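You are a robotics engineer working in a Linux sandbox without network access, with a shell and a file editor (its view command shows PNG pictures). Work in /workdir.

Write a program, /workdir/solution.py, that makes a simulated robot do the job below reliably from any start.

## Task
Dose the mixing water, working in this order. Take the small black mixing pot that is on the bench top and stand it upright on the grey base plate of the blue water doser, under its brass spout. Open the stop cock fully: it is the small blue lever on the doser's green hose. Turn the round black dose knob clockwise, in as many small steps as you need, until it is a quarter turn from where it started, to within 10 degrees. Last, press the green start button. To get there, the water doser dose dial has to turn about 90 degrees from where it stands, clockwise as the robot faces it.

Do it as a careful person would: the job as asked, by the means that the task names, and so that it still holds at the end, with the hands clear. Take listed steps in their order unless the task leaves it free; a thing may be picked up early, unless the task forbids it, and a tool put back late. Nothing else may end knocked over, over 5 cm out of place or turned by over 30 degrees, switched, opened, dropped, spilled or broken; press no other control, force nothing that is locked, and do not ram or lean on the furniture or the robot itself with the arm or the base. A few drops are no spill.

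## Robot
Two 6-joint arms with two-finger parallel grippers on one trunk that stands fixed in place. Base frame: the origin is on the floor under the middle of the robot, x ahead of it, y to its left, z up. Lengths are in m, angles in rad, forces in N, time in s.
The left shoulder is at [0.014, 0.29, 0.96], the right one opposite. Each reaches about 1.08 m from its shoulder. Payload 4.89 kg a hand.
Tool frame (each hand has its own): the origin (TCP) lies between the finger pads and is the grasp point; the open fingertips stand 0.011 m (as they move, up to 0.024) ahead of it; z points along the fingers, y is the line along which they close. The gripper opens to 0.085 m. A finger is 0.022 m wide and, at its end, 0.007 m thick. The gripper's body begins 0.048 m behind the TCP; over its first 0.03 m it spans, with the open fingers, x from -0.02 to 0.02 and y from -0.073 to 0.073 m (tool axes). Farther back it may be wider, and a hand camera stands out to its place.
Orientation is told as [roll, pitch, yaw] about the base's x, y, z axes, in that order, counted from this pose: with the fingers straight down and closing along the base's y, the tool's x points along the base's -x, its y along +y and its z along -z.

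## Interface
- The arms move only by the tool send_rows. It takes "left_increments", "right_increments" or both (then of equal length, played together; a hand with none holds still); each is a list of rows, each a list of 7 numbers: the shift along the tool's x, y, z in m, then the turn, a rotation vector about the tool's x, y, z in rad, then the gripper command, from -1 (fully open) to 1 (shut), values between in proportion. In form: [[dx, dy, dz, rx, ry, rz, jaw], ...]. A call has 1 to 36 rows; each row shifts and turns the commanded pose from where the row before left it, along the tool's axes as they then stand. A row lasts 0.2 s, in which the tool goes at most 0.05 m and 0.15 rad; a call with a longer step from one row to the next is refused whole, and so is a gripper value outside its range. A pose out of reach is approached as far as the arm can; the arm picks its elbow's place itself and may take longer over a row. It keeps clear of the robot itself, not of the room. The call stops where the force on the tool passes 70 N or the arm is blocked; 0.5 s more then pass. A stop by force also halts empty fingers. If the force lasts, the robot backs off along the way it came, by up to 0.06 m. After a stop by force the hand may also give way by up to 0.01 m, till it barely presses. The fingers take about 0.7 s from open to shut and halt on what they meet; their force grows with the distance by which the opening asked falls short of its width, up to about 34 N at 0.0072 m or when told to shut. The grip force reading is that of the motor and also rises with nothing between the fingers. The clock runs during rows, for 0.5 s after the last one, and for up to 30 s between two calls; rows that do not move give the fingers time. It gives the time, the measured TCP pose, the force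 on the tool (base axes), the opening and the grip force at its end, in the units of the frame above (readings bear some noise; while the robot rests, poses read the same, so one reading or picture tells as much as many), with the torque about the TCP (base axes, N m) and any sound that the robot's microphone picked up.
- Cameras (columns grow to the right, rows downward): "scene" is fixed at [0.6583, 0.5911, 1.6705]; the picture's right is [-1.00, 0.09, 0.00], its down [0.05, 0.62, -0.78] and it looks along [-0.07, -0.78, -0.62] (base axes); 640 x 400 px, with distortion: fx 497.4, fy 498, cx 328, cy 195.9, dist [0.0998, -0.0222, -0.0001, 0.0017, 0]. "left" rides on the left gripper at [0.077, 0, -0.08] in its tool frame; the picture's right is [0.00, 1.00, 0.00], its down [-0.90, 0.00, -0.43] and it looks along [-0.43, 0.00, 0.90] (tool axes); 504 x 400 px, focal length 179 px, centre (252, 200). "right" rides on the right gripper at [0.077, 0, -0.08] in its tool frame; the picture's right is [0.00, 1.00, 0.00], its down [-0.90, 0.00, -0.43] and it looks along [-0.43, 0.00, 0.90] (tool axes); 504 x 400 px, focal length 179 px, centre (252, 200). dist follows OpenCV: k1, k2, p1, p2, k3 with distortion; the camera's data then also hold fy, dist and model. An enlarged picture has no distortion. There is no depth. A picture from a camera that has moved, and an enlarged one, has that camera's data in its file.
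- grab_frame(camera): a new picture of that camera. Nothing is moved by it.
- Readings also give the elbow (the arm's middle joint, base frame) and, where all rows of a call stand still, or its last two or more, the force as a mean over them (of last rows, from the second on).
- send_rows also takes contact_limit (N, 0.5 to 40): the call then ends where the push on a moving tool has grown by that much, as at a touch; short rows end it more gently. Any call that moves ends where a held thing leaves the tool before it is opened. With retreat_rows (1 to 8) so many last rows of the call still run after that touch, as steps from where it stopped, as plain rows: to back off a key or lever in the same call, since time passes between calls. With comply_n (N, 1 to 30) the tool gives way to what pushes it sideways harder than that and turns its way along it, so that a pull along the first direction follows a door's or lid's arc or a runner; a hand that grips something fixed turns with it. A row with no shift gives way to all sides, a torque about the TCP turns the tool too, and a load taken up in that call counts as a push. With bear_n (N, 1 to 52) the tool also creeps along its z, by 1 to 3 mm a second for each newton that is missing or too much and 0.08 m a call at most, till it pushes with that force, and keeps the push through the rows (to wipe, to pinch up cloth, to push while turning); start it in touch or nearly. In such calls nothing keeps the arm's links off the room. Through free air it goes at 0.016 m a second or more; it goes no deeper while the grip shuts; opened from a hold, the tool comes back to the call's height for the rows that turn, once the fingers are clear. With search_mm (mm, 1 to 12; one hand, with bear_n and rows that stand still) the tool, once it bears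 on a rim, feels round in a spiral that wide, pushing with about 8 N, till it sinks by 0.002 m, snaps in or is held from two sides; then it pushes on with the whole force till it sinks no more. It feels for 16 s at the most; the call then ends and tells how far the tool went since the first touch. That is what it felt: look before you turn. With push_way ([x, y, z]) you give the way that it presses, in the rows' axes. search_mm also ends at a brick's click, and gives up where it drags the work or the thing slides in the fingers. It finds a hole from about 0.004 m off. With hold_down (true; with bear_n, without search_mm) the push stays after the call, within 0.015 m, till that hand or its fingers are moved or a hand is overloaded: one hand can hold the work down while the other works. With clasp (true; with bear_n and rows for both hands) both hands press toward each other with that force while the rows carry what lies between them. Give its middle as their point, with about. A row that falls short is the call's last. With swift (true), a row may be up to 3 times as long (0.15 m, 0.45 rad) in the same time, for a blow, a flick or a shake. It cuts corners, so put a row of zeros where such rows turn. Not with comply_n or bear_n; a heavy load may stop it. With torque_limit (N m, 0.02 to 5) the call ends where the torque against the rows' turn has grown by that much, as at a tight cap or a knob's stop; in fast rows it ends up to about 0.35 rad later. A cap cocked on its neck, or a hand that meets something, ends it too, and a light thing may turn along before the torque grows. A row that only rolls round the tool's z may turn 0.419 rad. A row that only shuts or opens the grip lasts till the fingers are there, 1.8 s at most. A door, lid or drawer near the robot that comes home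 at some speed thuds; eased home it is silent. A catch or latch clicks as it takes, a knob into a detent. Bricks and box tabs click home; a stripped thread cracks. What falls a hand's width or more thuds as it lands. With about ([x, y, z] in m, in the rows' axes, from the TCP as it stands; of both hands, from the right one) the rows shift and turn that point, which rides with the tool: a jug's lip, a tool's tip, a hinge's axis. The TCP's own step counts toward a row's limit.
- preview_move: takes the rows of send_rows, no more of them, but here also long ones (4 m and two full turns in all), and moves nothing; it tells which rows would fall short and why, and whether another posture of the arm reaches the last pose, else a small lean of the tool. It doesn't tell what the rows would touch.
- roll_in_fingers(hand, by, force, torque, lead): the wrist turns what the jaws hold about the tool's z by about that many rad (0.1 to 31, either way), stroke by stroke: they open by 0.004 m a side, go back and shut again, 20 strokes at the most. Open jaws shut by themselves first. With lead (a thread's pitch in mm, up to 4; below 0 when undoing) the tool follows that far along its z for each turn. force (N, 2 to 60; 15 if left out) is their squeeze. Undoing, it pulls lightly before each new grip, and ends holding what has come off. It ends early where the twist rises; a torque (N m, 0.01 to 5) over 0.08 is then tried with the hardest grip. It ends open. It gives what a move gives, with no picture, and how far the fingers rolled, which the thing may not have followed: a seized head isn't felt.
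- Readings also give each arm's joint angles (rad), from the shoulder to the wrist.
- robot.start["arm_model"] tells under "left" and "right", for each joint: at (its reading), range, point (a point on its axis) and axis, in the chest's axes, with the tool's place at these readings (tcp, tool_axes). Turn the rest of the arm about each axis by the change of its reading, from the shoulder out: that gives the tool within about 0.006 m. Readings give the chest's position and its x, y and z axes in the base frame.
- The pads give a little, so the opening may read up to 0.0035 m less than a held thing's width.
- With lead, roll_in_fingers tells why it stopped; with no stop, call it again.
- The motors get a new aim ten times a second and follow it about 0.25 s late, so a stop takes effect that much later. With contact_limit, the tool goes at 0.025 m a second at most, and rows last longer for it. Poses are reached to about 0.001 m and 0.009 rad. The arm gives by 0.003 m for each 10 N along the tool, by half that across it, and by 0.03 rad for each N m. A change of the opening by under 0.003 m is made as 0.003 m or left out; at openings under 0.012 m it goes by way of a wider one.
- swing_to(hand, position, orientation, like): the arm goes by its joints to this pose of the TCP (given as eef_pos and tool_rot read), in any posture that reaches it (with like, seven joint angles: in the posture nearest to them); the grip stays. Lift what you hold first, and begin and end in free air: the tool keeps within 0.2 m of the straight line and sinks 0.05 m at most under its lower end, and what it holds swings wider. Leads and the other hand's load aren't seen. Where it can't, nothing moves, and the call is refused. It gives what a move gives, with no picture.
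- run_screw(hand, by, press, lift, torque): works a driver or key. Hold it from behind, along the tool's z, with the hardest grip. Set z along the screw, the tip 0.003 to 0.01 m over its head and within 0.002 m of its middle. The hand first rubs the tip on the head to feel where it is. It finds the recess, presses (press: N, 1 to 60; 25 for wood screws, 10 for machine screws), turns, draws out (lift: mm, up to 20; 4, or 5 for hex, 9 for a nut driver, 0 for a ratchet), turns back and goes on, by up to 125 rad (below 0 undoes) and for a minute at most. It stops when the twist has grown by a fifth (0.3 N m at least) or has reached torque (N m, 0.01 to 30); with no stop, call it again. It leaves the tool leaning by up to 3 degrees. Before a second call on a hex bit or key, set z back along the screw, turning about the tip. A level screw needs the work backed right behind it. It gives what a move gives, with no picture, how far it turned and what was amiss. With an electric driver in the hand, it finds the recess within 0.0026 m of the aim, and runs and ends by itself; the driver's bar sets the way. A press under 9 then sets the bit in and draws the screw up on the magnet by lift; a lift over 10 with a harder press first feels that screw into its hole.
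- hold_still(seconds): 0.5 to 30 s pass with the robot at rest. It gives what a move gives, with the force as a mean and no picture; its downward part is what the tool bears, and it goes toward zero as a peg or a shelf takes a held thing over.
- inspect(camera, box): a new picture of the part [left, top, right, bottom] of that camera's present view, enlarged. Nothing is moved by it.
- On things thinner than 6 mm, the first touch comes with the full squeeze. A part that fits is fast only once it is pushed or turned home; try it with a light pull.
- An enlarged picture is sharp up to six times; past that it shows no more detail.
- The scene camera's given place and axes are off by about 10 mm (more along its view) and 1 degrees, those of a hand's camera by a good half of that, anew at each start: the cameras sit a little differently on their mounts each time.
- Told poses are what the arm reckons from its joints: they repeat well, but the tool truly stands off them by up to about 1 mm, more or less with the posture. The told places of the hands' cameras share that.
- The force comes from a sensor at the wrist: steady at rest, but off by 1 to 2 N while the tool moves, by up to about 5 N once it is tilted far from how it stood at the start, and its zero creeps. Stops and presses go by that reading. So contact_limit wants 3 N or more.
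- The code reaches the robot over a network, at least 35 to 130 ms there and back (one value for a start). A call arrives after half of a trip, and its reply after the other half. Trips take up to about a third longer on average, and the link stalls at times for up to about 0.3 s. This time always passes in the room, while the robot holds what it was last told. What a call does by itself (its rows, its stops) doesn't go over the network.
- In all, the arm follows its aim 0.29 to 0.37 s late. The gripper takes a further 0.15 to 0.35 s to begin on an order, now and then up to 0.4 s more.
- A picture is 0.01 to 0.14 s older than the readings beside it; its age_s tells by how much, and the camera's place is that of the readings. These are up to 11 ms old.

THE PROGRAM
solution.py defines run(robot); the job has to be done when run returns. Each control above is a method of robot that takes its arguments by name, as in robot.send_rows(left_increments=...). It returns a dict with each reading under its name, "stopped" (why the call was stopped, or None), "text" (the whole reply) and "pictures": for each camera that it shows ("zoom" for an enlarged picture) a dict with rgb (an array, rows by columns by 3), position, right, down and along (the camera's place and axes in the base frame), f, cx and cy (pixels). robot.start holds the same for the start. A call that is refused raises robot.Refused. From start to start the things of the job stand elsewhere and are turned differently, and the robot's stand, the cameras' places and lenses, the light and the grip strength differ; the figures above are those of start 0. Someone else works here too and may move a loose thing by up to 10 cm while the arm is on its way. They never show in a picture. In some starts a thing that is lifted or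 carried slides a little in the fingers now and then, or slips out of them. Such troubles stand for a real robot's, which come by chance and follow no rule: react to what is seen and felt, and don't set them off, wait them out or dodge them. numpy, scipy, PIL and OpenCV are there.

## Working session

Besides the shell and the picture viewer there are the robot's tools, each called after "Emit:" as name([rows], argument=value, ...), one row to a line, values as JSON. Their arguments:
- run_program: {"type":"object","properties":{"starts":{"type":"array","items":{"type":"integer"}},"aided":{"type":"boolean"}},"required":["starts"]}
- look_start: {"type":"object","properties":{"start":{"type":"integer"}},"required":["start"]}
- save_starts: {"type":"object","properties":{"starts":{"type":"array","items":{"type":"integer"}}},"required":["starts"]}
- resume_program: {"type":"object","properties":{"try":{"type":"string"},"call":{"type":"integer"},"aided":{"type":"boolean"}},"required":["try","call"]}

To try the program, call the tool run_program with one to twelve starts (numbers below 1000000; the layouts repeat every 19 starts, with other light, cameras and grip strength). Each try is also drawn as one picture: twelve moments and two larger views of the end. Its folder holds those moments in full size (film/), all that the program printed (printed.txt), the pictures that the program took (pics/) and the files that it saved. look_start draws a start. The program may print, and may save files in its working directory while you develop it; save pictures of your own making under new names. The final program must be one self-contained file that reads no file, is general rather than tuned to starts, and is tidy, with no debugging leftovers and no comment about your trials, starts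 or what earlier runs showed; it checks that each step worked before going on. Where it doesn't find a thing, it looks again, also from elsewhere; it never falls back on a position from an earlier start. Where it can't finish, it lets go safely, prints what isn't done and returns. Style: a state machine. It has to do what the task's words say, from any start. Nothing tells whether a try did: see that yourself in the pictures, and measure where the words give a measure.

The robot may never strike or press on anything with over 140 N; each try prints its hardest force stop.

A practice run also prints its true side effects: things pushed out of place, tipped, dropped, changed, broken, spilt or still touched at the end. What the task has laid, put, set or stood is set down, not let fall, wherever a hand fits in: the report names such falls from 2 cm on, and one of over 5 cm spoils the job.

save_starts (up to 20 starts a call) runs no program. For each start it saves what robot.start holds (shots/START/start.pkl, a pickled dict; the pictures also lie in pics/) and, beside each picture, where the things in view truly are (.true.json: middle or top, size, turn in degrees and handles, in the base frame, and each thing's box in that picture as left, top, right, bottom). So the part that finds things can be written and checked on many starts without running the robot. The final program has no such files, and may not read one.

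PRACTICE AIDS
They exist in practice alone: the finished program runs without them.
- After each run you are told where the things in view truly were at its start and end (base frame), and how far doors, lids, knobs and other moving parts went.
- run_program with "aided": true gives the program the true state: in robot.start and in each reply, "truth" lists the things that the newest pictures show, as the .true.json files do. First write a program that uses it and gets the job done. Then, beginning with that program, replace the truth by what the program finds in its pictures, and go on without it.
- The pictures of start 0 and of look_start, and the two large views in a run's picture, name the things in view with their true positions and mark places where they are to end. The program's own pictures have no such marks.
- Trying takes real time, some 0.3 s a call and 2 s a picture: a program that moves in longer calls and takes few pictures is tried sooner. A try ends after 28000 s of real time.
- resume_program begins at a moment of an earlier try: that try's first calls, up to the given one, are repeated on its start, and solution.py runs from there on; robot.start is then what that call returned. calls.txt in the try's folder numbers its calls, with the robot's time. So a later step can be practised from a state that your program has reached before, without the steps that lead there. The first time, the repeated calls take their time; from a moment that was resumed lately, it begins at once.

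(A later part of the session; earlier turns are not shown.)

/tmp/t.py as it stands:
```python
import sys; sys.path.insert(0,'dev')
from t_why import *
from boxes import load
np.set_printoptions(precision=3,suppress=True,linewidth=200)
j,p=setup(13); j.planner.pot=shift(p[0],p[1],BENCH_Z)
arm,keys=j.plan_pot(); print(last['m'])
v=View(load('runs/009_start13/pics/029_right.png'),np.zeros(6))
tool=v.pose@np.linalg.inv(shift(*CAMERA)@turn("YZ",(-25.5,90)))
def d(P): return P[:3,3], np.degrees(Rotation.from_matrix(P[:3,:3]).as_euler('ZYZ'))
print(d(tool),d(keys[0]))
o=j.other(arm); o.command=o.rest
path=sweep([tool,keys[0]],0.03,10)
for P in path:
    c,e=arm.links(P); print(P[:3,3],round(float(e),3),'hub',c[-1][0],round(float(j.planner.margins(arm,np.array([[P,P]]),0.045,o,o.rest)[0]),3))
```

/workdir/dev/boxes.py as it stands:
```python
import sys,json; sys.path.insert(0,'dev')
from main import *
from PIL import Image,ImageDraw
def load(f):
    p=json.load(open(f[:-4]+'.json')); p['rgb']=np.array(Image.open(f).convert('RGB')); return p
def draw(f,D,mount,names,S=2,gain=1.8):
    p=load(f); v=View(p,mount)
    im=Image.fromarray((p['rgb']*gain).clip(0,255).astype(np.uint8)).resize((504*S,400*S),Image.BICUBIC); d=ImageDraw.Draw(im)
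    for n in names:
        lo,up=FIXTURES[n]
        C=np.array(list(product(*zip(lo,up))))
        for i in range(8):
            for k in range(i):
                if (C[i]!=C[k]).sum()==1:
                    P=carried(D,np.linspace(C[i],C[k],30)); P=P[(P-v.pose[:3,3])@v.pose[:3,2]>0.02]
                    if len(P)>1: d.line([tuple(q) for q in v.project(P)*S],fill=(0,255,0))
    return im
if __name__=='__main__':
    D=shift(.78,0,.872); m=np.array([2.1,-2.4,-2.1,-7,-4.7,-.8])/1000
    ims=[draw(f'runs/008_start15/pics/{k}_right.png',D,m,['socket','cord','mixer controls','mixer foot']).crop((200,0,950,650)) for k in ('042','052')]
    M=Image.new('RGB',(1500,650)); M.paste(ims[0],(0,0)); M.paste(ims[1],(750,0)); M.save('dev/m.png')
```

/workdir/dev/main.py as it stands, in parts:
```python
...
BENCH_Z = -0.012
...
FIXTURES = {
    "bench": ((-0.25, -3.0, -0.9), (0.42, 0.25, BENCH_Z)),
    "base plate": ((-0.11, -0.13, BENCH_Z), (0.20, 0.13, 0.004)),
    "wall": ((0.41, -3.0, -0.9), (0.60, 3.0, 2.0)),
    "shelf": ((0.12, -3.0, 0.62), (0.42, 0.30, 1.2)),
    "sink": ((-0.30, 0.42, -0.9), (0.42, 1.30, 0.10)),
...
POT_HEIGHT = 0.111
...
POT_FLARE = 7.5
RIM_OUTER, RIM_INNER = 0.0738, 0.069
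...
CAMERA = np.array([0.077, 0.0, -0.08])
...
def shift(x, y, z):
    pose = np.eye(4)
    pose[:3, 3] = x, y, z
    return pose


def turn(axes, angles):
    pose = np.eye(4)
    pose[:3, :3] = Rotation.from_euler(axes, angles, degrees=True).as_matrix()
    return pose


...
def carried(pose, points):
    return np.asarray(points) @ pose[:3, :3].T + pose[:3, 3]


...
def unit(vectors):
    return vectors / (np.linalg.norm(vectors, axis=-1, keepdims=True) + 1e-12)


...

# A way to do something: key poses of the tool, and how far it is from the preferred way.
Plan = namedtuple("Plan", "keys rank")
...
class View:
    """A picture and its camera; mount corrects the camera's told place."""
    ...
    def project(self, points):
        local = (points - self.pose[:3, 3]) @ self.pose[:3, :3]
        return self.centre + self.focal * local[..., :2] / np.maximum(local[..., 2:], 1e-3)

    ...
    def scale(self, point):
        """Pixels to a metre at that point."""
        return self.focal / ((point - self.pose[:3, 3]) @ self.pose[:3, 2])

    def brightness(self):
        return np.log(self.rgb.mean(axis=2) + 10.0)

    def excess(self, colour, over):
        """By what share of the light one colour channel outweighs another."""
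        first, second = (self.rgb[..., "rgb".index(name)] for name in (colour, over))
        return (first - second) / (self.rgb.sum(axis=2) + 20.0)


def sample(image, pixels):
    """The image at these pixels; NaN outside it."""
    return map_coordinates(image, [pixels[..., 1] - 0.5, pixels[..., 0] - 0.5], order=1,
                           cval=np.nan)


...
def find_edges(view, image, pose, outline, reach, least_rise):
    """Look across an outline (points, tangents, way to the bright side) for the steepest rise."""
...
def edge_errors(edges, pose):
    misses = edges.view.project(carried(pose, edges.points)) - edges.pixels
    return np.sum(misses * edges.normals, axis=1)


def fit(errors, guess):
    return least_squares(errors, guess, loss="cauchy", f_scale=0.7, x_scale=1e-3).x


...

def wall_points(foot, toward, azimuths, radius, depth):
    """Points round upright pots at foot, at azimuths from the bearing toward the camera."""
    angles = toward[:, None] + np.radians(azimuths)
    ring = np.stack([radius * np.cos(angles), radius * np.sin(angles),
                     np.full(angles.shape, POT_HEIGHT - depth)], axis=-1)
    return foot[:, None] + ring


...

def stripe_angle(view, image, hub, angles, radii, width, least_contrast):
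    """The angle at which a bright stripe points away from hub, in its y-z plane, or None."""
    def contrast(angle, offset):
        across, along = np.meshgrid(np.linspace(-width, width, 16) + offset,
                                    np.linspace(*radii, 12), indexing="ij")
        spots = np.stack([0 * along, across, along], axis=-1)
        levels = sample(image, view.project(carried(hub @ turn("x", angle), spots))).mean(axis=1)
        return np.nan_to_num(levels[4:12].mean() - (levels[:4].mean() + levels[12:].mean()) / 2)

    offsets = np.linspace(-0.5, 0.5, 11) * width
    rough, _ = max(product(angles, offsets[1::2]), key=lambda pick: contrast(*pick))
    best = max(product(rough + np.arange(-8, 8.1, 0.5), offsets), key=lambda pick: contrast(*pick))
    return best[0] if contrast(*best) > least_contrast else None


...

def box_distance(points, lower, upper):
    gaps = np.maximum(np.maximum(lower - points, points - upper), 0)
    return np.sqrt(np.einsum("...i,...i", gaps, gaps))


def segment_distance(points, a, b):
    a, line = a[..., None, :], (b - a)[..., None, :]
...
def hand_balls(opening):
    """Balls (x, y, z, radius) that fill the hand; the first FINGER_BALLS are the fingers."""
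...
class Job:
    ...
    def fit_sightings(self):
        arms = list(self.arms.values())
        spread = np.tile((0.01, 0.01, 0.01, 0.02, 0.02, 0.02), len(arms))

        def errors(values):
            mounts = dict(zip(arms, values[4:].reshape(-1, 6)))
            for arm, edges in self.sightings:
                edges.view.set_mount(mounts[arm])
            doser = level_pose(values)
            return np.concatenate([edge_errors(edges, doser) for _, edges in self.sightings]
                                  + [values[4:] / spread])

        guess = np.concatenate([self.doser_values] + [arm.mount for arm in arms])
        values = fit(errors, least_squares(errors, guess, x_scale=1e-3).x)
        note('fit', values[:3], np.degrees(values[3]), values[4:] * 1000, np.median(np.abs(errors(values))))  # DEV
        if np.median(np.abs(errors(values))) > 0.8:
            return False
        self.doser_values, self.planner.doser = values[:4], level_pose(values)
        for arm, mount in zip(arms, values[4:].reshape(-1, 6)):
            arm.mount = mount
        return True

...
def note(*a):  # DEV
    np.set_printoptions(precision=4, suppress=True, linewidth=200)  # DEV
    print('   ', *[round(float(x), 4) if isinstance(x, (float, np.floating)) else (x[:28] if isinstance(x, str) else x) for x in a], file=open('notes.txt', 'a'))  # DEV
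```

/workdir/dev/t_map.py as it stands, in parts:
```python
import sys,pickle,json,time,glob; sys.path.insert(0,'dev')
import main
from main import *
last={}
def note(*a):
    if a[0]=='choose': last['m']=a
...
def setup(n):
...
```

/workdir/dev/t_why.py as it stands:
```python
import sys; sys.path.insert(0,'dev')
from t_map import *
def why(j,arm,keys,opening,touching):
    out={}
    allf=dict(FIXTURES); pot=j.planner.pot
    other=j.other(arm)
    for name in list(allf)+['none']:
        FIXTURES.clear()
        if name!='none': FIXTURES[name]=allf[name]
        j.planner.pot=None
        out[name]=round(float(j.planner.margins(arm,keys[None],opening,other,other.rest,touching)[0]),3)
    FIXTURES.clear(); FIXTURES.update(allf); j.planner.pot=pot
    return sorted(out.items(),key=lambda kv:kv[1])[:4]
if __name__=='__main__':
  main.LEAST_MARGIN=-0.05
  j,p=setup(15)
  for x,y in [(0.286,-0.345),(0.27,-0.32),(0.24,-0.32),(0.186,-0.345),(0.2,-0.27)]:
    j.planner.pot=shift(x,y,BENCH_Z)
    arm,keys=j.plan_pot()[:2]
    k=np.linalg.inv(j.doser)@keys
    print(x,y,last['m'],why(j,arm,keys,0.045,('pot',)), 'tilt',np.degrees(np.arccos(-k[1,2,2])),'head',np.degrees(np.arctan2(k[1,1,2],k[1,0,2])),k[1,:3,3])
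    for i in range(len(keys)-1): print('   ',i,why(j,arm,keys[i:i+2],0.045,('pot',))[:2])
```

View /workdir/runs/009_start13/film.png

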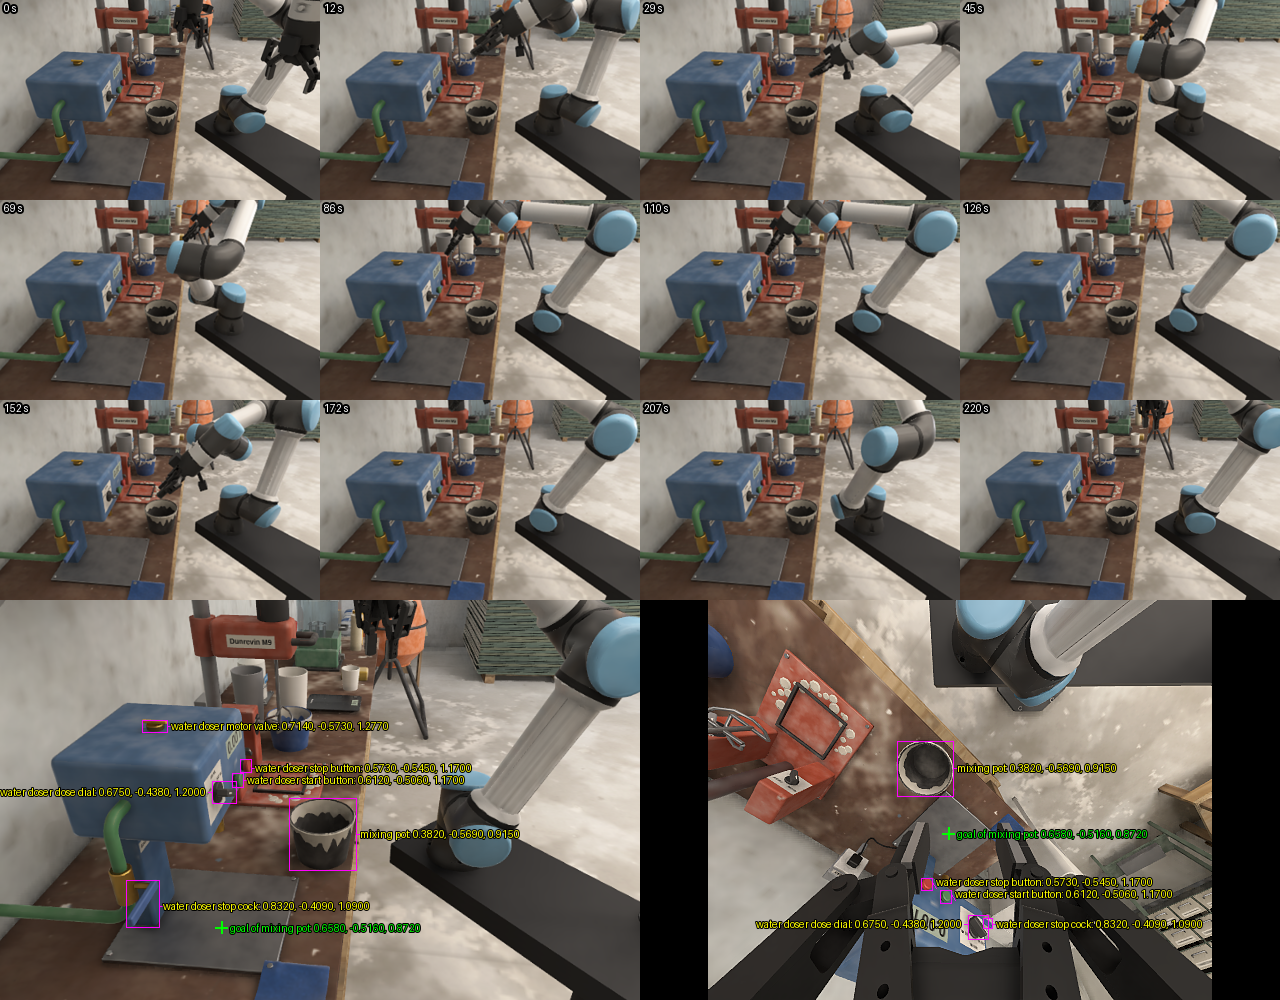

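```bash
cd /workdir; sed -i 's/029_right/033_right/' /tmp/t.py; python3 /tmp/t.py; sed -i 's/033_right/038_right/' /tmp/t.py; python3 /tmp/t.py | head -3
```

```text
('choose', 'right', 'margin', np.float64(0.013558763097327512), 'best', np.float64(0.013558763097327512), 'rank', np.int64(4))
(array([ 0.433, -0.716,  1.22 ]), array([-44.495, 144.788,   0.403])) (array([ 0.377, -0.471,  1.062]), array([-45.638, 153.969, -17.303]))
[ 0.433 -0.716  1.22 ] 0.103 hub [ 0.325 -0.61   1.435] 0.073
[ 0.427 -0.692  1.205] 0.104 hub [ 0.322 -0.588  1.421] 0.054
[ 0.422 -0.667  1.189] 0.104 hub [ 0.319 -0.566  1.408] 0.038
[ 0.416 -0.643  1.173] 0.104 hub [ 0.316 -0.545  1.394] 0.026
[ 0.411 -0.618  1.157] 0.105 hub [ 0.312 -0.523  1.381] 0.015
[ 0.405 -0.594  1.141] 0.097 hub [ 0.31  -0.5    1.367] 0.008
[ 0.399 -0.569  1.126] 0.088 hub [ 0.307 -0.478  1.353] 0.003
[ 0.394 -0.545  1.11 ] 0.081 hub [ 0.304 -0.456  1.339] 0.003
[ 0.388 -0.52   1.094] 0.075 hub [ 0.301 -0.434  1.326] 0.007
[ 0.382 -0.496  1.078] 0.071 hub [ 0.299 -0.412  1.312] 0.016
[ 0.377 -0.471  1.062] 0.07 hub [ 0.296 -0.389  1.298] 0.03
('choose', 'right', 'margin', np.float64(0.013558763097327512), 'best', np.float64(0.013558763097327512), 'rank', np.int64(4))
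(array([ 0.092, -0.729,  1.199]), array([-44.765, 138.197,   0.346])) (array([ 0.377, -0.471,  1.062]), array([-45.638, 153.969, -17.303]))
[ 0.092 -0.729  1.199] 0.038 hub [-0.032 -0.606  1.394] 0.038
```

```bash
cd /workdir; python3 - <<'E'
s=open('dev/main.py').read()

# ---- view: hide the hand
s=s.replace('''    def brightness(self):
''','''    def hide(self, middles, radii):
        """Blank out what lies behind these balls."""
        for middle, radius in zip(middles, radii):
            cv2.circle(self.rgb, self.project(middle).astype(int).tolist(),
                       int(radius * self.scale(middle)), (np.nan,) * 3, -1)

    def brightness(self):
''')
s=s.replace('''def fit(errors, guess):
    return least_squares(errors, guess, loss="cauchy", f_scale=0.7, x_scale=1e-3).x
''','''def fit(errors, guess, loss="cauchy"):
    return guess + least_squares(lambda change: errors(guess + change), np.zeros(len(guess)),
                                 loss=loss, f_scale=0.7, x_scale=1e-3).x
''')
s=s.replace("values = fit(errors, least_squares(errors, guess, x_scale=1e-3).x)",'values = fit(errors, fit(errors, guess, loss="linear"))')
a=s.index('def wall_points('); b=s.index('def stripe_angle(')
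s=s[:a]+'''def outward(azimuths):
    return np.stack([np.cos(azimuths), np.sin(azimuths), 0 * azimuths], axis=-1)


def rim_points(eyes, count):
    """Points on the upper edge of the pale crust, outside or inside as eyes in the pot's frame
    see it; NaN where they see the wall edge on."""
    out, top = outward(np.linspace(0, 2 * np.pi, count, endpoint=False)), (0, 0, POT_HEIGHT)
    facing = np.sum(unit(eyes[..., None, :] - top - RIM_OUTER * out)
                    * (out - (0, 0, np.radians(POT_FLARE))), axis=-1, keepdims=True)
    return top + out * np.select([facing > 0.12, facing < -0.12], [RIM_OUTER, RIM_INNER], np.nan)


def quantile(values, share, least):
    """Along each row, that quantile of the finite values; NaN with fewer than least of them."""
    count = np.isfinite(values).sum(axis=1)
    picked = np.sort(values, axis=1)[np.arange(len(values)), (share * count).astype(int)]
    return np.where(count >= least, picked, np.nan)


def pot_likeness(view, doser, feet):
    """How much a pot at each foot would look like the black one with its pale, crusted rim."""
    eyes = carried(np.linalg.inv(doser), view.pose[:3, 3]) - feet
    near = outward(np.arctan2(eyes[:, 1:2], eyes[:, :1]) + np.radians(np.linspace(-35, 35, 5)))
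    crust, outside, inside = (view.project(carried(doser, feet[:, None] + points)) for points in (
        rim_points(eyes, 24) - (0, 0, 0.007),
        np.hstack([0.063 * near + (0, 0, 0.04), 0.06 * near + (0, 0, 0.016)]),
        np.hstack([-0.057 * near + (0, 0, 0.04), -0.03 * near + (0, 0, 0.005)])))
    brightness, blue = view.brightness(), view.excess("b", "r")
    pale, pale_tint = (quantile(sample(image, crust), share, 12)
                       for image, share in ((brightness, 0.2), (blue, 0.5)))
    scores = []
    for body in (outside, inside):
        tint = np.abs(quantile(sample(blue, body), 0.5, 6) - pale_tint)
        scores.append(pale - quantile(sample(brightness, body), 0.75, 6)
                      - 8.0 * (tint - 0.1).clip(min=0))
    return np.nan_to_num(np.fmax(*scores))


def spot_pot(view, doser, lower, upper):
    """The pot's pose in the doser's frame, sought between two corners on the bench, or None."""
    x, y = np.meshgrid(*(np.arange(a, b, 0.005) for a, b in zip(lower, upper)))
    on_plate = (np.abs(y) < 0.15) & (x > -0.13)
    feet = np.stack([x, y, np.where(on_plate, 0.0, BENCH_Z)], axis=-1).reshape(-1, 3)
    likeness = pot_likeness(view, doser, feet)
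    if likeness.max() < 0.35:
        return None

    def pose(values):
        lean = turn("xy", np.degrees(values[3:]))
        return shift(*values[:3]) @ shift(0, 0, POT_HEIGHT) @ lean @ shift(0, 0, -POT_HEIGHT)

    found = guess = np.append(feet[likeness.argmax()], (0.0, 0.0))
    for reach in (0.012, 0.007, 0.004):
        points = rim_points(carried(np.linalg.inv(doser @ pose(found)), view.pose[:3, 3]), 60)
        points = points[np.isfinite(points).all(axis=1)]
        outline = points, unit(np.cross((0, 0, 1), points)), np.array([0, 0, -1.0])
        edges = find_edges(view, view.brightness(), doser @ pose(found), outline, reach, 0.15)
        if len(edges.points) < 22:
            return None
        found = fit(lambda values: np.append(edge_errors(edges, doser @ pose(values)),
                                             (values - guess)[2:] / (0.01, 0.05, 0.05)), found)
    if np.median(np.abs(edge_errors(edges, doser @ pose(found)))) > 1.0:
        return None
    return pose(found)


'''+s[b:]
s=s.replace('''    return map_coordinates(image, [pixels[..., 1] - 0.5, pixels[..., 0] - 0.5], order=1,
                           cval=np.nan)''','''    places = np.nan_to_num(pixels, nan=-1.0) - 0.5
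    return map_coordinates(image, [places[..., 1], places[..., 0]], order=1, cval=np.nan)''')
open('dev/main.py','w').write(s)
E
cat > dev/t_pot.py <<'E'
import sys,re,glob,os; sys.path.insert(0,'dev')
from boxes import *
from t_map import setup
np.set_printoptions(precision=3,suppress=True,linewidth=200)
CAM=shift(*CAMERA)@turn("YZ",(-25.5,90))
def runs(pat):
    for d in sorted(glob.glob(pat)):
        n=int(d.split('start')[1]); j,p=setup(n%19)
        try: t=open(d+'/notes.txt').read()
        except: continue
        f=[l for l in t.split('\n') if l.strip().startswith('fit')]
        if not f: continue
        m=np.array([float(x) for x in re.findall(r'\[([^\]]*)\]',f[-1])[1].split()])/1000
        yield d,j.doser,p,dict(right=m[:6],left=m[6:])
def view(f,m,opening=0.045):
    v=View(load(f),m); tool=v.told@np.linalg.inv(CAM); b=hand_balls(opening)[:8]
    v.hide(carried(tool,b[:,:3]),b[:,3]); return v,tool
if __name__=='__main__':
  for d,D,p,M in runs(sys.argv[1]):
    print(d,p[:2])
    for f in sorted(glob.glob(d+'/pics/*_right.png')+glob.glob(d+'/pics/*_left.png'))[3:int(sys.argv[2])]:
        v,tool=view(f,M[f.split('_')[-1][:-4]])
        x,y=np.meshgrid(np.arange(-.25,.36,.005),np.arange(-1,.25,.005))
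        feet=np.stack([x,y,np.where((abs(y)<.15)&(x>-.13),0,BENCH_Z)],-1).reshape(-1,3)
        L=pot_likeness(v,D,feet); b=feet[L.argmax()]; far=np.linalg.norm(feet-b,axis=1)>0.08
        s=spot_pot(v,D,b[:2]-.05,b[:2]+.05)
        print('  ',os.path.basename(f)[:3],'%.2f'%L.max(),b[:2],'%.2f'%L[far].max(),feet[far][L[far].argmax()][:2],'->',None if s is None else (s[:3,3],round(np.degrees(np.arccos(min(1,s[2,2]))),1).item()))
E
python3 dev/t_pot.py 'runs/009*' 9 | sed 's/array//g'
```

```text
runs/009_start1 [-0.085 -0.283]
   026 0.77 [-0.085 -0.285] 0.68 [ 0.35 -0.17] -> (([-0.089, -0.283, -0.009]), 0.3)
   030 0.70 [-0.085 -0.285] 0.63 [ 0.33  -0.075] -> (([-0.089, -0.282, -0.01 ]), 0.6)
   032 0.67 [ 0.315 -0.06 ] 0.66 [ 0.01  -0.365] -> None
   034 0.87 [ 0.06 -0.32] 0.86 [-0.015 -0.35 ] -> None
   041 0.83 [0.12  0.245] 0.76 [-0.02  -0.345] -> None
   043 0.84 [0.115 0.235] 0.75 [-0.02  -0.345] -> None
runs/009_start13 [-0.158 -0.233]
   026 0.81 [-0.075 -0.31 ] 0.75 [-0.18 -0.23] -> (([-0.13 , -0.269,  0.024]), 14.8)
   029 1.25 [-0.14  -0.335] 0.92 [-0.175 -0.24 ] -> None
   033 0.60 [ 0.355 -0.02 ] 0.47 [ 0.355 -0.13 ] -> None
   038 1.06 [-0.16 -0.23] 0.84 [ 0.355 -0.825] -> (([-0.16 , -0.237, -0.01 ]), 0.8)
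   044 1.27 [-0.14  -0.335] 0.88 [-0.155 -0.235] -> None
   048 0.60 [ 0.355 -0.02 ] 0.48 [ 0.35 -0.14] -> None
runs/009_start2 [-0.006 -0.309]
   027 0.75 [-0.01 -0.31] 0.64 [ 0.355 -0.06 ] -> (([-0.005, -0.31 , -0.012]), 0.2)
   031 0.93 [-0.005 -0.31 ] 0.63 [ 0.355 -0.155] -> (([-0.009, -0.307, -0.01 ]), 0.9)
   033 0.82 [-0.005 -0.31 ] 0.59 [ 0.285 -0.205] -> (([-0.009, -0.307, -0.011]), 0.6)
   036 1.06 [ 0.13  -0.215] 0.85 [ 0.06 -0.15] -> None
   042 0.75 [ 0.01 -0.22] 0.66 [ 0.355 -0.165] -> (([ 0.013, -0.218, -0.01 ]), 0.9)
   046 0.97 [ 0.015 -0.215] 0.71 [ 0.35 -0.06] -> (([ 0.012, -0.216, -0.011]), 1.7)
runs/009_start3 [-0.157 -0.218]
   027 0.79 [-0.175 -0.22 ] 0.70 [ 0.355 -0.08 ] -> (([-0.156, -0.221, -0.002]), 9.4)
   030 1.25 [-0.135 -0.325] 0.83 [-0.175 -0.225] -> None
   034 0.61 [ 0.345 -0.02 ] 0.59 [ 0.34 -0.16] -> None
   038 1.11 [-0.16 -0.21] 0.76 [ 0.34 -0.13] -> (([-0.154, -0.219, -0.012]), 0.3)
   042 0.68 [ 0.355 -0.3  ] 0.64 [ 0.305 -0.435] -> None
   047 0.77 [-0.17 -0.22] 0.74 [ 0.355 -0.09 ] -> (([-0.157, -0.223, -0.005]), 6.3)
runs/009_start4 [-0.009 -0.244]
   027 0.97 [-0.01  -0.245] 0.75 [ 0.355 -0.17 ] -> (([-0.008, -0.244, -0.01 ]), 0.7)
   031 0.73 [-0.01 -0.24] 0.68 [ 0.055 -0.33 ] -> (([-0.012, -0.242, -0.01 ]), 0.4)
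   033 0.94 [ 0.065 -0.335] 0.73 [-0.01  -0.245] -> None
   036 0.97 [ 0.07 -0.34] 0.77 [-0.025 -0.25 ] -> None
   039 0.83 [ 0.045 -0.265] 0.45 [ 0.225 -0.365] -> (([ 0.039, -0.242, -0.009]), 6.7)
   042 0.83 [ 0.22 -0.39] 0.64 [ 0.135 -0.41 ] -> (([ 0.195, -0.424, -0.011]), 7.0)
runs/009_start5 [-0.065 -0.346]
   025 0.92 [-0.07 -0.35] 0.67 [ 0.355 -0.15 ] -> (([-0.064, -0.347, -0.011]), 0.5)
   029 0.92 [-0.07 -0.35] 0.82 [ 0.03 -0.36] -> (([-0.069, -0.346, -0.011]), 1.3)
   031 0.97 [ 0.03 -0.36] 0.76 [-0.065 -0.35 ] -> None
   034 0.93 [ 0.025 -0.36 ] 0.69 [0.07  0.215] -> None
   038 0.70 [0.09  0.205] 0.34 [ 0.19 -0.26] -> None
   040 0.96 [ 0.19 -0.43] 0.75 [ 0.12 -0.47] -> (([ 0.221, -0.403, -0.011]), 7.5)
runs/009_start6 [-0.15  -0.285]
   025 0.85 [-0.17 -0.29] 0.65 [-0.055 -0.225] -> (([-0.156, -0.28 , -0.004]), 4.5)
   028 0.82 [-0.15  -0.285] 0.65 [ 0.355 -0.285] -> (([-0.145, -0.29 , -0.017]), 0.7)
   032 0.57 [ 0.355 -0.045] 0.56 [ 0.335 -0.905] -> None
   036 0.87 [-0.12  -0.175] 0.78 [ 0.34 -0.13] -> None
   040 0.87 [-0.15  -0.285] 0.69 [ 0.32  -0.065] -> (([-0.154, -0.285, -0.011]), 0.7)
   042 0.66 [ 0.18  -0.145] 0.65 [-0.1  -0.27] -> None
runs/009_start7 [-0.016 -0.225]
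   025 0.84 [-0.015 -0.225] 0.66 [ 0.355 -0.09 ] -> (([-0.015, -0.224, -0.012]), 0.7)
   029 0.90 [-0.02 -0.23] 0.88 [ 0.06  -0.295] -> (([-0.019, -0.223, -0.011]), 1.9)
   031 0.93 [ 0.065 -0.29 ] 0.70 [-0.02  -0.225] -> None
   034 0.90 [ 0.07  -0.275] 0.77 [ 0.31 -0.43] -> None
   040 0.87 [-0.015 -0.225] 0.75 [ 0.35 -0.07] -> (([-0.017, -0.224, -0.01 ]), 0.8)
   044 0.92 [-0.015 -0.225] 0.88 [ 0.06 -0.29] -> (([-0.02 , -0.223, -0.01 ]), 1.9)
```

```bash
cd /workdir; python3 - <<'E'
s=open('dev/main.py').read()
a=s.index('def outward('); b=s.index('def stripe_angle(')
s=s[:a]+'''def outward(azimuths):
    return np.stack([np.cos(azimuths), np.sin(azimuths), 0 * azimuths], axis=-1)


def facing(eyes, out):
    """How squarely eyes in the pot's frame see the outside of its wall; below 0, the inside."""
    sight = unit(eyes[..., None, :] - RIM_OUTER * out - (0, 0, POT_HEIGHT))
    return np.sum(sight * (out - (0, 0, np.radians(POT_FLARE))), axis=-1, keepdims=True)


def rim_points(eyes, count):
    """Points on the upper edge of the pale crust, on the side of the wall that is seen."""
    out = outward(np.linspace(0, 2 * np.pi, count, endpoint=False))
    seen = facing(eyes, out)
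    radii = np.select([seen > 0.12, seen < -0.12], [RIM_OUTER, RIM_INNER], np.nan)
    return radii * out + (0, 0, POT_HEIGHT)


def quantile(values, share, least):
    """Along each row, that quantile of the finite values; NaN with fewer than least of them."""
    count = np.isfinite(values).sum(axis=1)
    picked = np.sort(values, axis=1)[np.arange(len(values)), (share * count).astype(int)]
    return np.where(count >= least, picked, np.nan)


def pot_likeness(view, doser, feet):
    """How much a pot at each foot would look like the black one with its pale, crusted rim."""
    eyes = carried(np.linalg.inv(doser), view.pose[:3, 3]) - feet
    near = outward(np.arctan2(eyes[:, 1:2], eyes[:, :1]) + np.radians(np.linspace(-40, 40, 5)))
    wall = np.where(facing(eyes, near) > 0.3, near, np.nan)
    crust, mouth, wall = (view.project(carried(doser, feet[:, None] + points)) for points in (
        rim_points(eyes, 24) - (0, 0, 0.007), 0.035 * near + (0, 0, POT_HEIGHT),
        np.hstack([0.063 * wall + (0, 0, 0.04), 0.06 * wall + (0, 0, 0.016)])))
    brightness, blue = view.brightness(), view.excess("b", "r")
    pale = quantile(sample(brightness, crust), 0.2, 16)
    black = np.maximum(quantile(sample(brightness, mouth), 0.7, 4),
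                       np.nan_to_num(quantile(sample(brightness, wall), 0.7, 4)))
    tint = np.abs(quantile(sample(blue, np.hstack([mouth, wall])), 0.5, 4)
                  - quantile(sample(blue, crust), 0.5, 16))
    return np.nan_to_num(pale - black - 8.0 * (tint - 0.1).clip(min=0))


def trace_pot(view, doser, expected):
    """The pot's pose in the doser's frame, if its rim is seen close to where it is expected."""
    def pose(values):
        lean = turn("xy", np.degrees(values[3:]))
        return shift(*values[:3]) @ shift(0, 0, POT_HEIGHT) @ lean @ shift(0, 0, -POT_HEIGHT)

    found = guess = np.append(expected, (0.0, 0.0))
    for reach in (0.01, 0.006, 0.004):
        points = rim_points(carried(np.linalg.inv(doser @ pose(found)), view.pose[:3, 3]), 60)
        points = points[np.isfinite(points).all(axis=1)]
        outline = points, unit(np.cross((0, 0, 1), points)), np.array([0, 0, -1.0])
        edges = find_edges(view, view.brightness(), doser @ pose(found), outline, reach, 0.15)
        if len(edges.points) < 20:
            return None
        found = fit(lambda values: np.append(edge_errors(edges, doser @ pose(values)),
                                             (values - guess)[2:] / (0.01, 0.05, 0.05)), found)
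    agreeing = np.sum(np.abs(edge_errors(edges, doser @ pose(found))) < 1.0)
    note('trace', agreeing, len(edges.points), len(points), found - guess)  # DEV
    return pose(found) if agreeing >= max(20, 0.7 * len(edges.points)) else None


def spot_pot(view, doser):
    """The pot's pose in the doser's frame, sought all over the bench, or None."""
    x, y = np.meshgrid(np.arange(-0.25, 0.36, 0.005), np.arange(-0.9, 0.25, 0.005))
    on_plate = (np.abs(y) < 0.15) & (x > -0.13)
    feet = np.stack([x, y, np.where(on_plate, 0.0, BENCH_Z)], axis=-1).reshape(-1, 3)
    likeness = pot_likeness(view, doser, feet)
    return trace_pot(view, doser, feet[likeness.argmax()]) if likeness.max() > 0.4 else None


'''+s[b:]
open('dev/main.py','w').write(s)
t=open('dev/t_pot.py').read()
t=t.replace("s=spot_pot(v,D,b[:2]-.05,b[:2]+.05)","N.clear(); s=trace_pot(v,D,b)").replace("'->',None","'->',*N,None").replace("def runs(","import main\nN=[]\nmain.note=lambda *a: N.extend(int(x) for x in a[1:4])\ndef runs(")
open('dev/t_pot.py','w').write(t)
E
python3 dev/t_pot.py 'runs/009*' 8 | sed 's/array//g'
```

```text
runs/009_start1 [-0.085 -0.283]
   026 0.66 [-0.085 -0.285] 0.53 [ 0.32  -0.195] -> 49 53 53 (([-0.089, -0.283, -0.009]), 0.3)
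   030 0.66 [-0.085 -0.285] 0.09 [ 0.025 -0.355] -> 44 51 54 (([-0.089, -0.282, -0.01 ]), 0.6)
   032 0.60 [-0.085 -0.285] 0.19 [ 0.03  -0.325] -> 44 47 54 (([-0.088, -0.282, -0.011]), 0.5)
   034 0.38 [-0.125 -0.285] 0.37 [-0.025 -0.345] -> 8 22 54 None
   041 0.65 [-0.02  -0.345] 0.44 [ 0.355 -0.175] -> 45 51 54 (([-0.024, -0.344, -0.01 ]), 0.5)
runs/009_start13 [-0.158 -0.233]
   026 0.96 [-0.155 -0.235] 0.47 [ 0.35 -0.21] -> 51 51 53 (([-0.162, -0.231, -0.009]), 0.6)
   029 1.06 [-0.165 -0.22 ] 0.39 [ 0.31  -0.215] -> 37 40 54 (([-0.159, -0.231, -0.011]), 1.6)
   033 0.31 [ 0.265 -0.895] 0.31 [ 0.305 -0.18 ] -> None
   038 0.68 [-0.16 -0.24] 0.43 [ 0.315 -0.8  ] -> 37 38 55 (([-0.16 , -0.237, -0.01 ]), 0.8)
   044 0.90 [-0.155 -0.235] 0.41 [ 0.31  -0.215] -> 37 40 54 (([-0.159, -0.231, -0.011]), 1.6)
runs/009_start2 [-0.006 -0.309]
   027 0.73 [-0.01 -0.31] 0.43 [0.065 0.23 ] -> 49 53 54 (([-0.005, -0.31 , -0.012]), 0.2)
   031 0.65 [-0.005 -0.31 ] 0.59 [ 0.31 -0.2 ] -> 40 49 54 (([-0.009, -0.307, -0.011]), 0.7)
   033 0.55 [ 0.31 -0.2 ] 0.51 [-0.005 -0.31 ] -> None
   036 0.13 [-0.055 -0.22 ] 0.04 [ 0.155 -0.235] -> None
   042 0.76 [ 0.01 -0.22] 0.44 [0.08 0.23] -> 55 55 55 (([ 0.013, -0.218, -0.01 ]), 0.9)
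runs/009_start3 [-0.157 -0.218]
   027 0.65 [-0.15  -0.215] 0.50 [ 0.34  -0.195] -> 42 42 50 (([-0.161, -0.22 , -0.008]), 0.7)
   030 1.04 [-0.16 -0.22] 0.42 [ 0.305 -0.215] -> 39 40 53 (([-0.16 , -0.214, -0.009]), 0.7)
   034 0.43 [ 0.315 -0.19 ] 0.27 [ 0.31 -0.5 ] -> 16 25 55 None
   038 0.43 [ 0.315 -0.8  ] 0.38 [ 0.33 -0.16] -> None
   042 0.20 [0.355 0.2  ] 0.15 [ 0.3   -0.225] -> None
runs/009_start4 [-0.009 -0.244]
   027 0.81 [-0.005 -0.245] 0.51 [ 0.33  -0.195] -> 53 54 54 (([-0.008, -0.243, -0.01 ]), 0.7)
   031 0.69 [-0.015 -0.245] 0.09 [ 0.075 -0.35 ] -> 47 53 54 (([-0.012, -0.242, -0.01 ]), 0.4)
   033 0.71 [-0.02 -0.25] 0.32 [ 0.065 -0.335] -> 42 48 55 (([-0.012, -0.242, -0.011]), 0.3)
   036 0.61 [-0.02 -0.25] 0.36 [ 0.065 -0.335] -> 40 45 54 (([-0.012, -0.242, -0.012]), 0.3)
   039 0.02 [ 0.3  -0.09] 0.00 [-0.25 -1.  ] -> None
runs/009_start5 [-0.065 -0.346]
   025 0.77 [-0.07 -0.35] 0.50 [0.07 0.23] -> 50 54 54 (([-0.064, -0.347, -0.011]), 0.5)
   029 0.61 [-0.07 -0.35] 0.43 [ 0.31 -0.18] -> 43 54 54 (([-0.069, -0.346, -0.011]), 1.3)
   031 0.65 [-0.07  -0.355] 0.49 [ 0.295 -0.195] -> 26 45 55 None
   034 0.91 [-0.1   -0.335] 0.39 [ 0.315 -0.18 ] -> 18 28 52 None
   038 0.11 [-0.095 -0.315] 0.01 [ 0.12  -0.165] -> None
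runs/009_start6 [-0.15  -0.285]
   025 0.81 [-0.17 -0.29] 0.45 [0.08 0.24] -> 34 42 42 (([-0.156, -0.28 , -0.004]), 4.6)
   028 0.43 [-0.13 -0.28] 0.40 [ 0.31  -0.215] -> 28 34 54 (([-0.145, -0.291, -0.018]), 0.8)
   032 0.40 [ 0.315 -0.19 ] 0.27 [ 0.315 -0.5  ] -> 19 26 55 None
   036 0.65 [-0.155 -0.29 ] 0.42 [ 0.33  -0.795] -> 50 54 54 (([-0.154, -0.292, -0.009]), 1.8)
   040 0.57 [-0.16  -0.295] 0.16 [-0.02 -0.34] -> 34 51 54 None
runs/009_start7 [-0.016 -0.225]
   025 0.83 [-0.015 -0.225] 0.45 [0.075 0.235] -> 54 54 54 (([-0.015, -0.224, -0.012]), 0.6)
   029 0.68 [-0.015 -0.225] 0.25 [0.045 0.175] -> 42 50 54 (([-0.019, -0.223, -0.011]), 1.9)
   031 0.99 [-0.05 -0.23] 0.10 [ 0.07  -0.335] -> 21 30 54 (([-0.044, -0.216, -0.001]), 7.0)
   034 0.89 [-0.05 -0.23] 0.32 [ 0.065 -0.32 ] -> 19 25 54 None
   040 0.90 [-0.015 -0.225] 0.45 [ 0.325 -0.19 ] -> 54 54 54 (([-0.017, -0.224, -0.01 ]), 0.8)
```

```bash
cd /workdir; python3 - <<'E'
s=open('dev/main.py').read()
a=s.index('    agreeing = np.sum('); b=s.index('def stripe_angle(')
s=s[:a]+'''    agreeing = np.sum(np.abs(edge_errors(edges, doser @ pose(found))) < 1.0)
    note('trace', agreeing, len(edges.points), len(points), found - guess)  # DEV
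    upright = abs(found[2] - guess[2]) < 0.014 and np.hypot(*found[3:]) < np.radians(10)
    return pose(found) if upright and agreeing >= max(28, 0.7 * len(edges.points)) else None


def spot_pot(view, doser):
    """The pot's pose in the doser's frame, sought all over the bench, or None."""
    x, y = np.meshgrid(np.arange(-0.25, 0.36, 0.005), np.arange(-0.9, 0.25, 0.005))
    on_plate = (np.abs(y) < 0.15) & (x > -0.13)
    feet = np.stack([x, y, np.where(on_plate, 0.0, BENCH_Z)], axis=-1).reshape(-1, 3)
    for box in FIXTURES.values():
        feet = feet[box_distance(feet + (0, 0, 0.08), *np.array(box)) > 0.04]
    likeness = pot_likeness(view, doser, feet)
    for _ in range(3):
        foot = feet[likeness.argmax()]
        pot = trace_pot(view, doser, foot) if likeness.max() > 0.35 else None
        if pot is not None:
            return pot
        likeness[np.linalg.norm(feet - foot, axis=1) < 0.02] = 0
    return None


'''+s[b:]
# move box_distance up
d='''def box_distance(points, lower, upper):
    gaps = np.maximum(np.maximum(lower - points, points - upper), 0)
    return np.sqrt(np.einsum("...i,...i", gaps, gaps))


'''
s=s.replace(d,'')
s=s.replace("# A way to do something:",d+"# A way to do something:")
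open('dev/main.py','w').write(s)
E
cat > /tmp/t.py <<'E'
import sys; sys.path.insert(0,'dev')
from t_pot import *
cases={'009_start1':([-0.088,-0.282],['030','032']),'009_start2':([-0.008,-0.307],['031','033']),'009_start4':([-0.011,-0.242],['031','033','036']),'009_start5':([-0.067,-0.345],['029','031','034']),'009_start7':([-0.018,-0.224],['029','031','034']),'008_start15':([0.181,-0.345],['029']),'008_start12':([0.092,-0.336],['034'])}
for r,(p,fs) in cases.items():
  for d,D,_,M in runs('runs/'+r):
    for k in fs:
        v,tool=view(f'{d}/pics/{k}_right.png',M['right']); out=[]
        N.clear(); s=trace_pot(v,D,np.append(p,BENCH_Z)); out.append((list(N),None if s is None else s[:3,3]))
        for rad in (0.008,0.015,0.025,0.04,0.07):
            o=''
            for a in np.arange(8)*np.pi/4:
                s=trace_pot(v,D,np.append(p+rad*np.array([np.cos(a),np.sin(a)]),BENCH_Z))
                o+='.' if s is None else ('+' if np.hypot(*(s[:2,3]-p))<0.006 else 'X')
            out.append(o)
        print(r,k,*out)
E
python3 /tmp/t.py | sed 's/array//g'
```

```text
009_start1 030 ([44, 51, 54], ([-0.089, -0.282, -0.01 ])) ++++++++ ++++++++ +++++... X....... ........
009_start1 032 ([44, 47, 54], ([-0.088, -0.282, -0.011])) ++++++++ +.++X..+ .+.+.... X....... ........
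009_start2 031 ([35, 48, 54], ([-0.009, -0.308, -0.01 ])) ++++++++ ++++..++ ++.+..+. X....... ........
009_start2 033 ([38, 45, 54], ([-0.009, -0.307, -0.011])) ++++++++ ++++...+ ++....++ ........ ........
009_start4 031 ([47, 53, 54], ([-0.012, -0.242, -0.01 ])) ++++++++ ++++++++ +..X++++ X..+.... ........
009_start4 033 ([42, 47, 55], ([-0.012, -0.242, -0.011])) ++++++++ ++++++++ ++...+.+ X....... ........
009_start4 036 ([40, 45, 54], ([-0.012, -0.242, -0.012])) ++++++++ +++..+++ ++.....+ ........ ........
009_start5 029 ([42, 54, 54], ([-0.069, -0.346, -0.011])) ++++++++ ++++++++ +++.+++. .+..X... ........
009_start5 031 ([36, 48, 55], ([-0.068, -0.346, -0.012])) ++++++++ ++++...+ ++++..+. ........ ........
009_start5 034 ([37, 47, 56], ([-0.068, -0.345, -0.012])) ++++++++ ++++.+.+ ++++.... ........ ........
009_start7 029 ([42, 50, 54], ([-0.019, -0.223, -0.011])) ++++++++ ++++++++ +.+++... ........ ........
009_start7 031 ([36, 46, 54], ([-0.019, -0.223, -0.011])) ++++++++ ++++..++ ++....+. ........ ........
009_start7 034 ([36, 45, 54], ([-0.018, -0.223, -0.012])) ++++++++ +++..+++ +++..+++ ........ ........
008_start15 029 ([49, 54, 54], ([ 0.182, -0.345, -0.011])) ++++++++ ++++++++ ++++++++ +.....++ ........
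008_start12 034 ([52, 55, 55], ([ 0.091, -0.336, -0.013])) ++++++++ +++++++. +++++X++ .+..XX.+ ........
```

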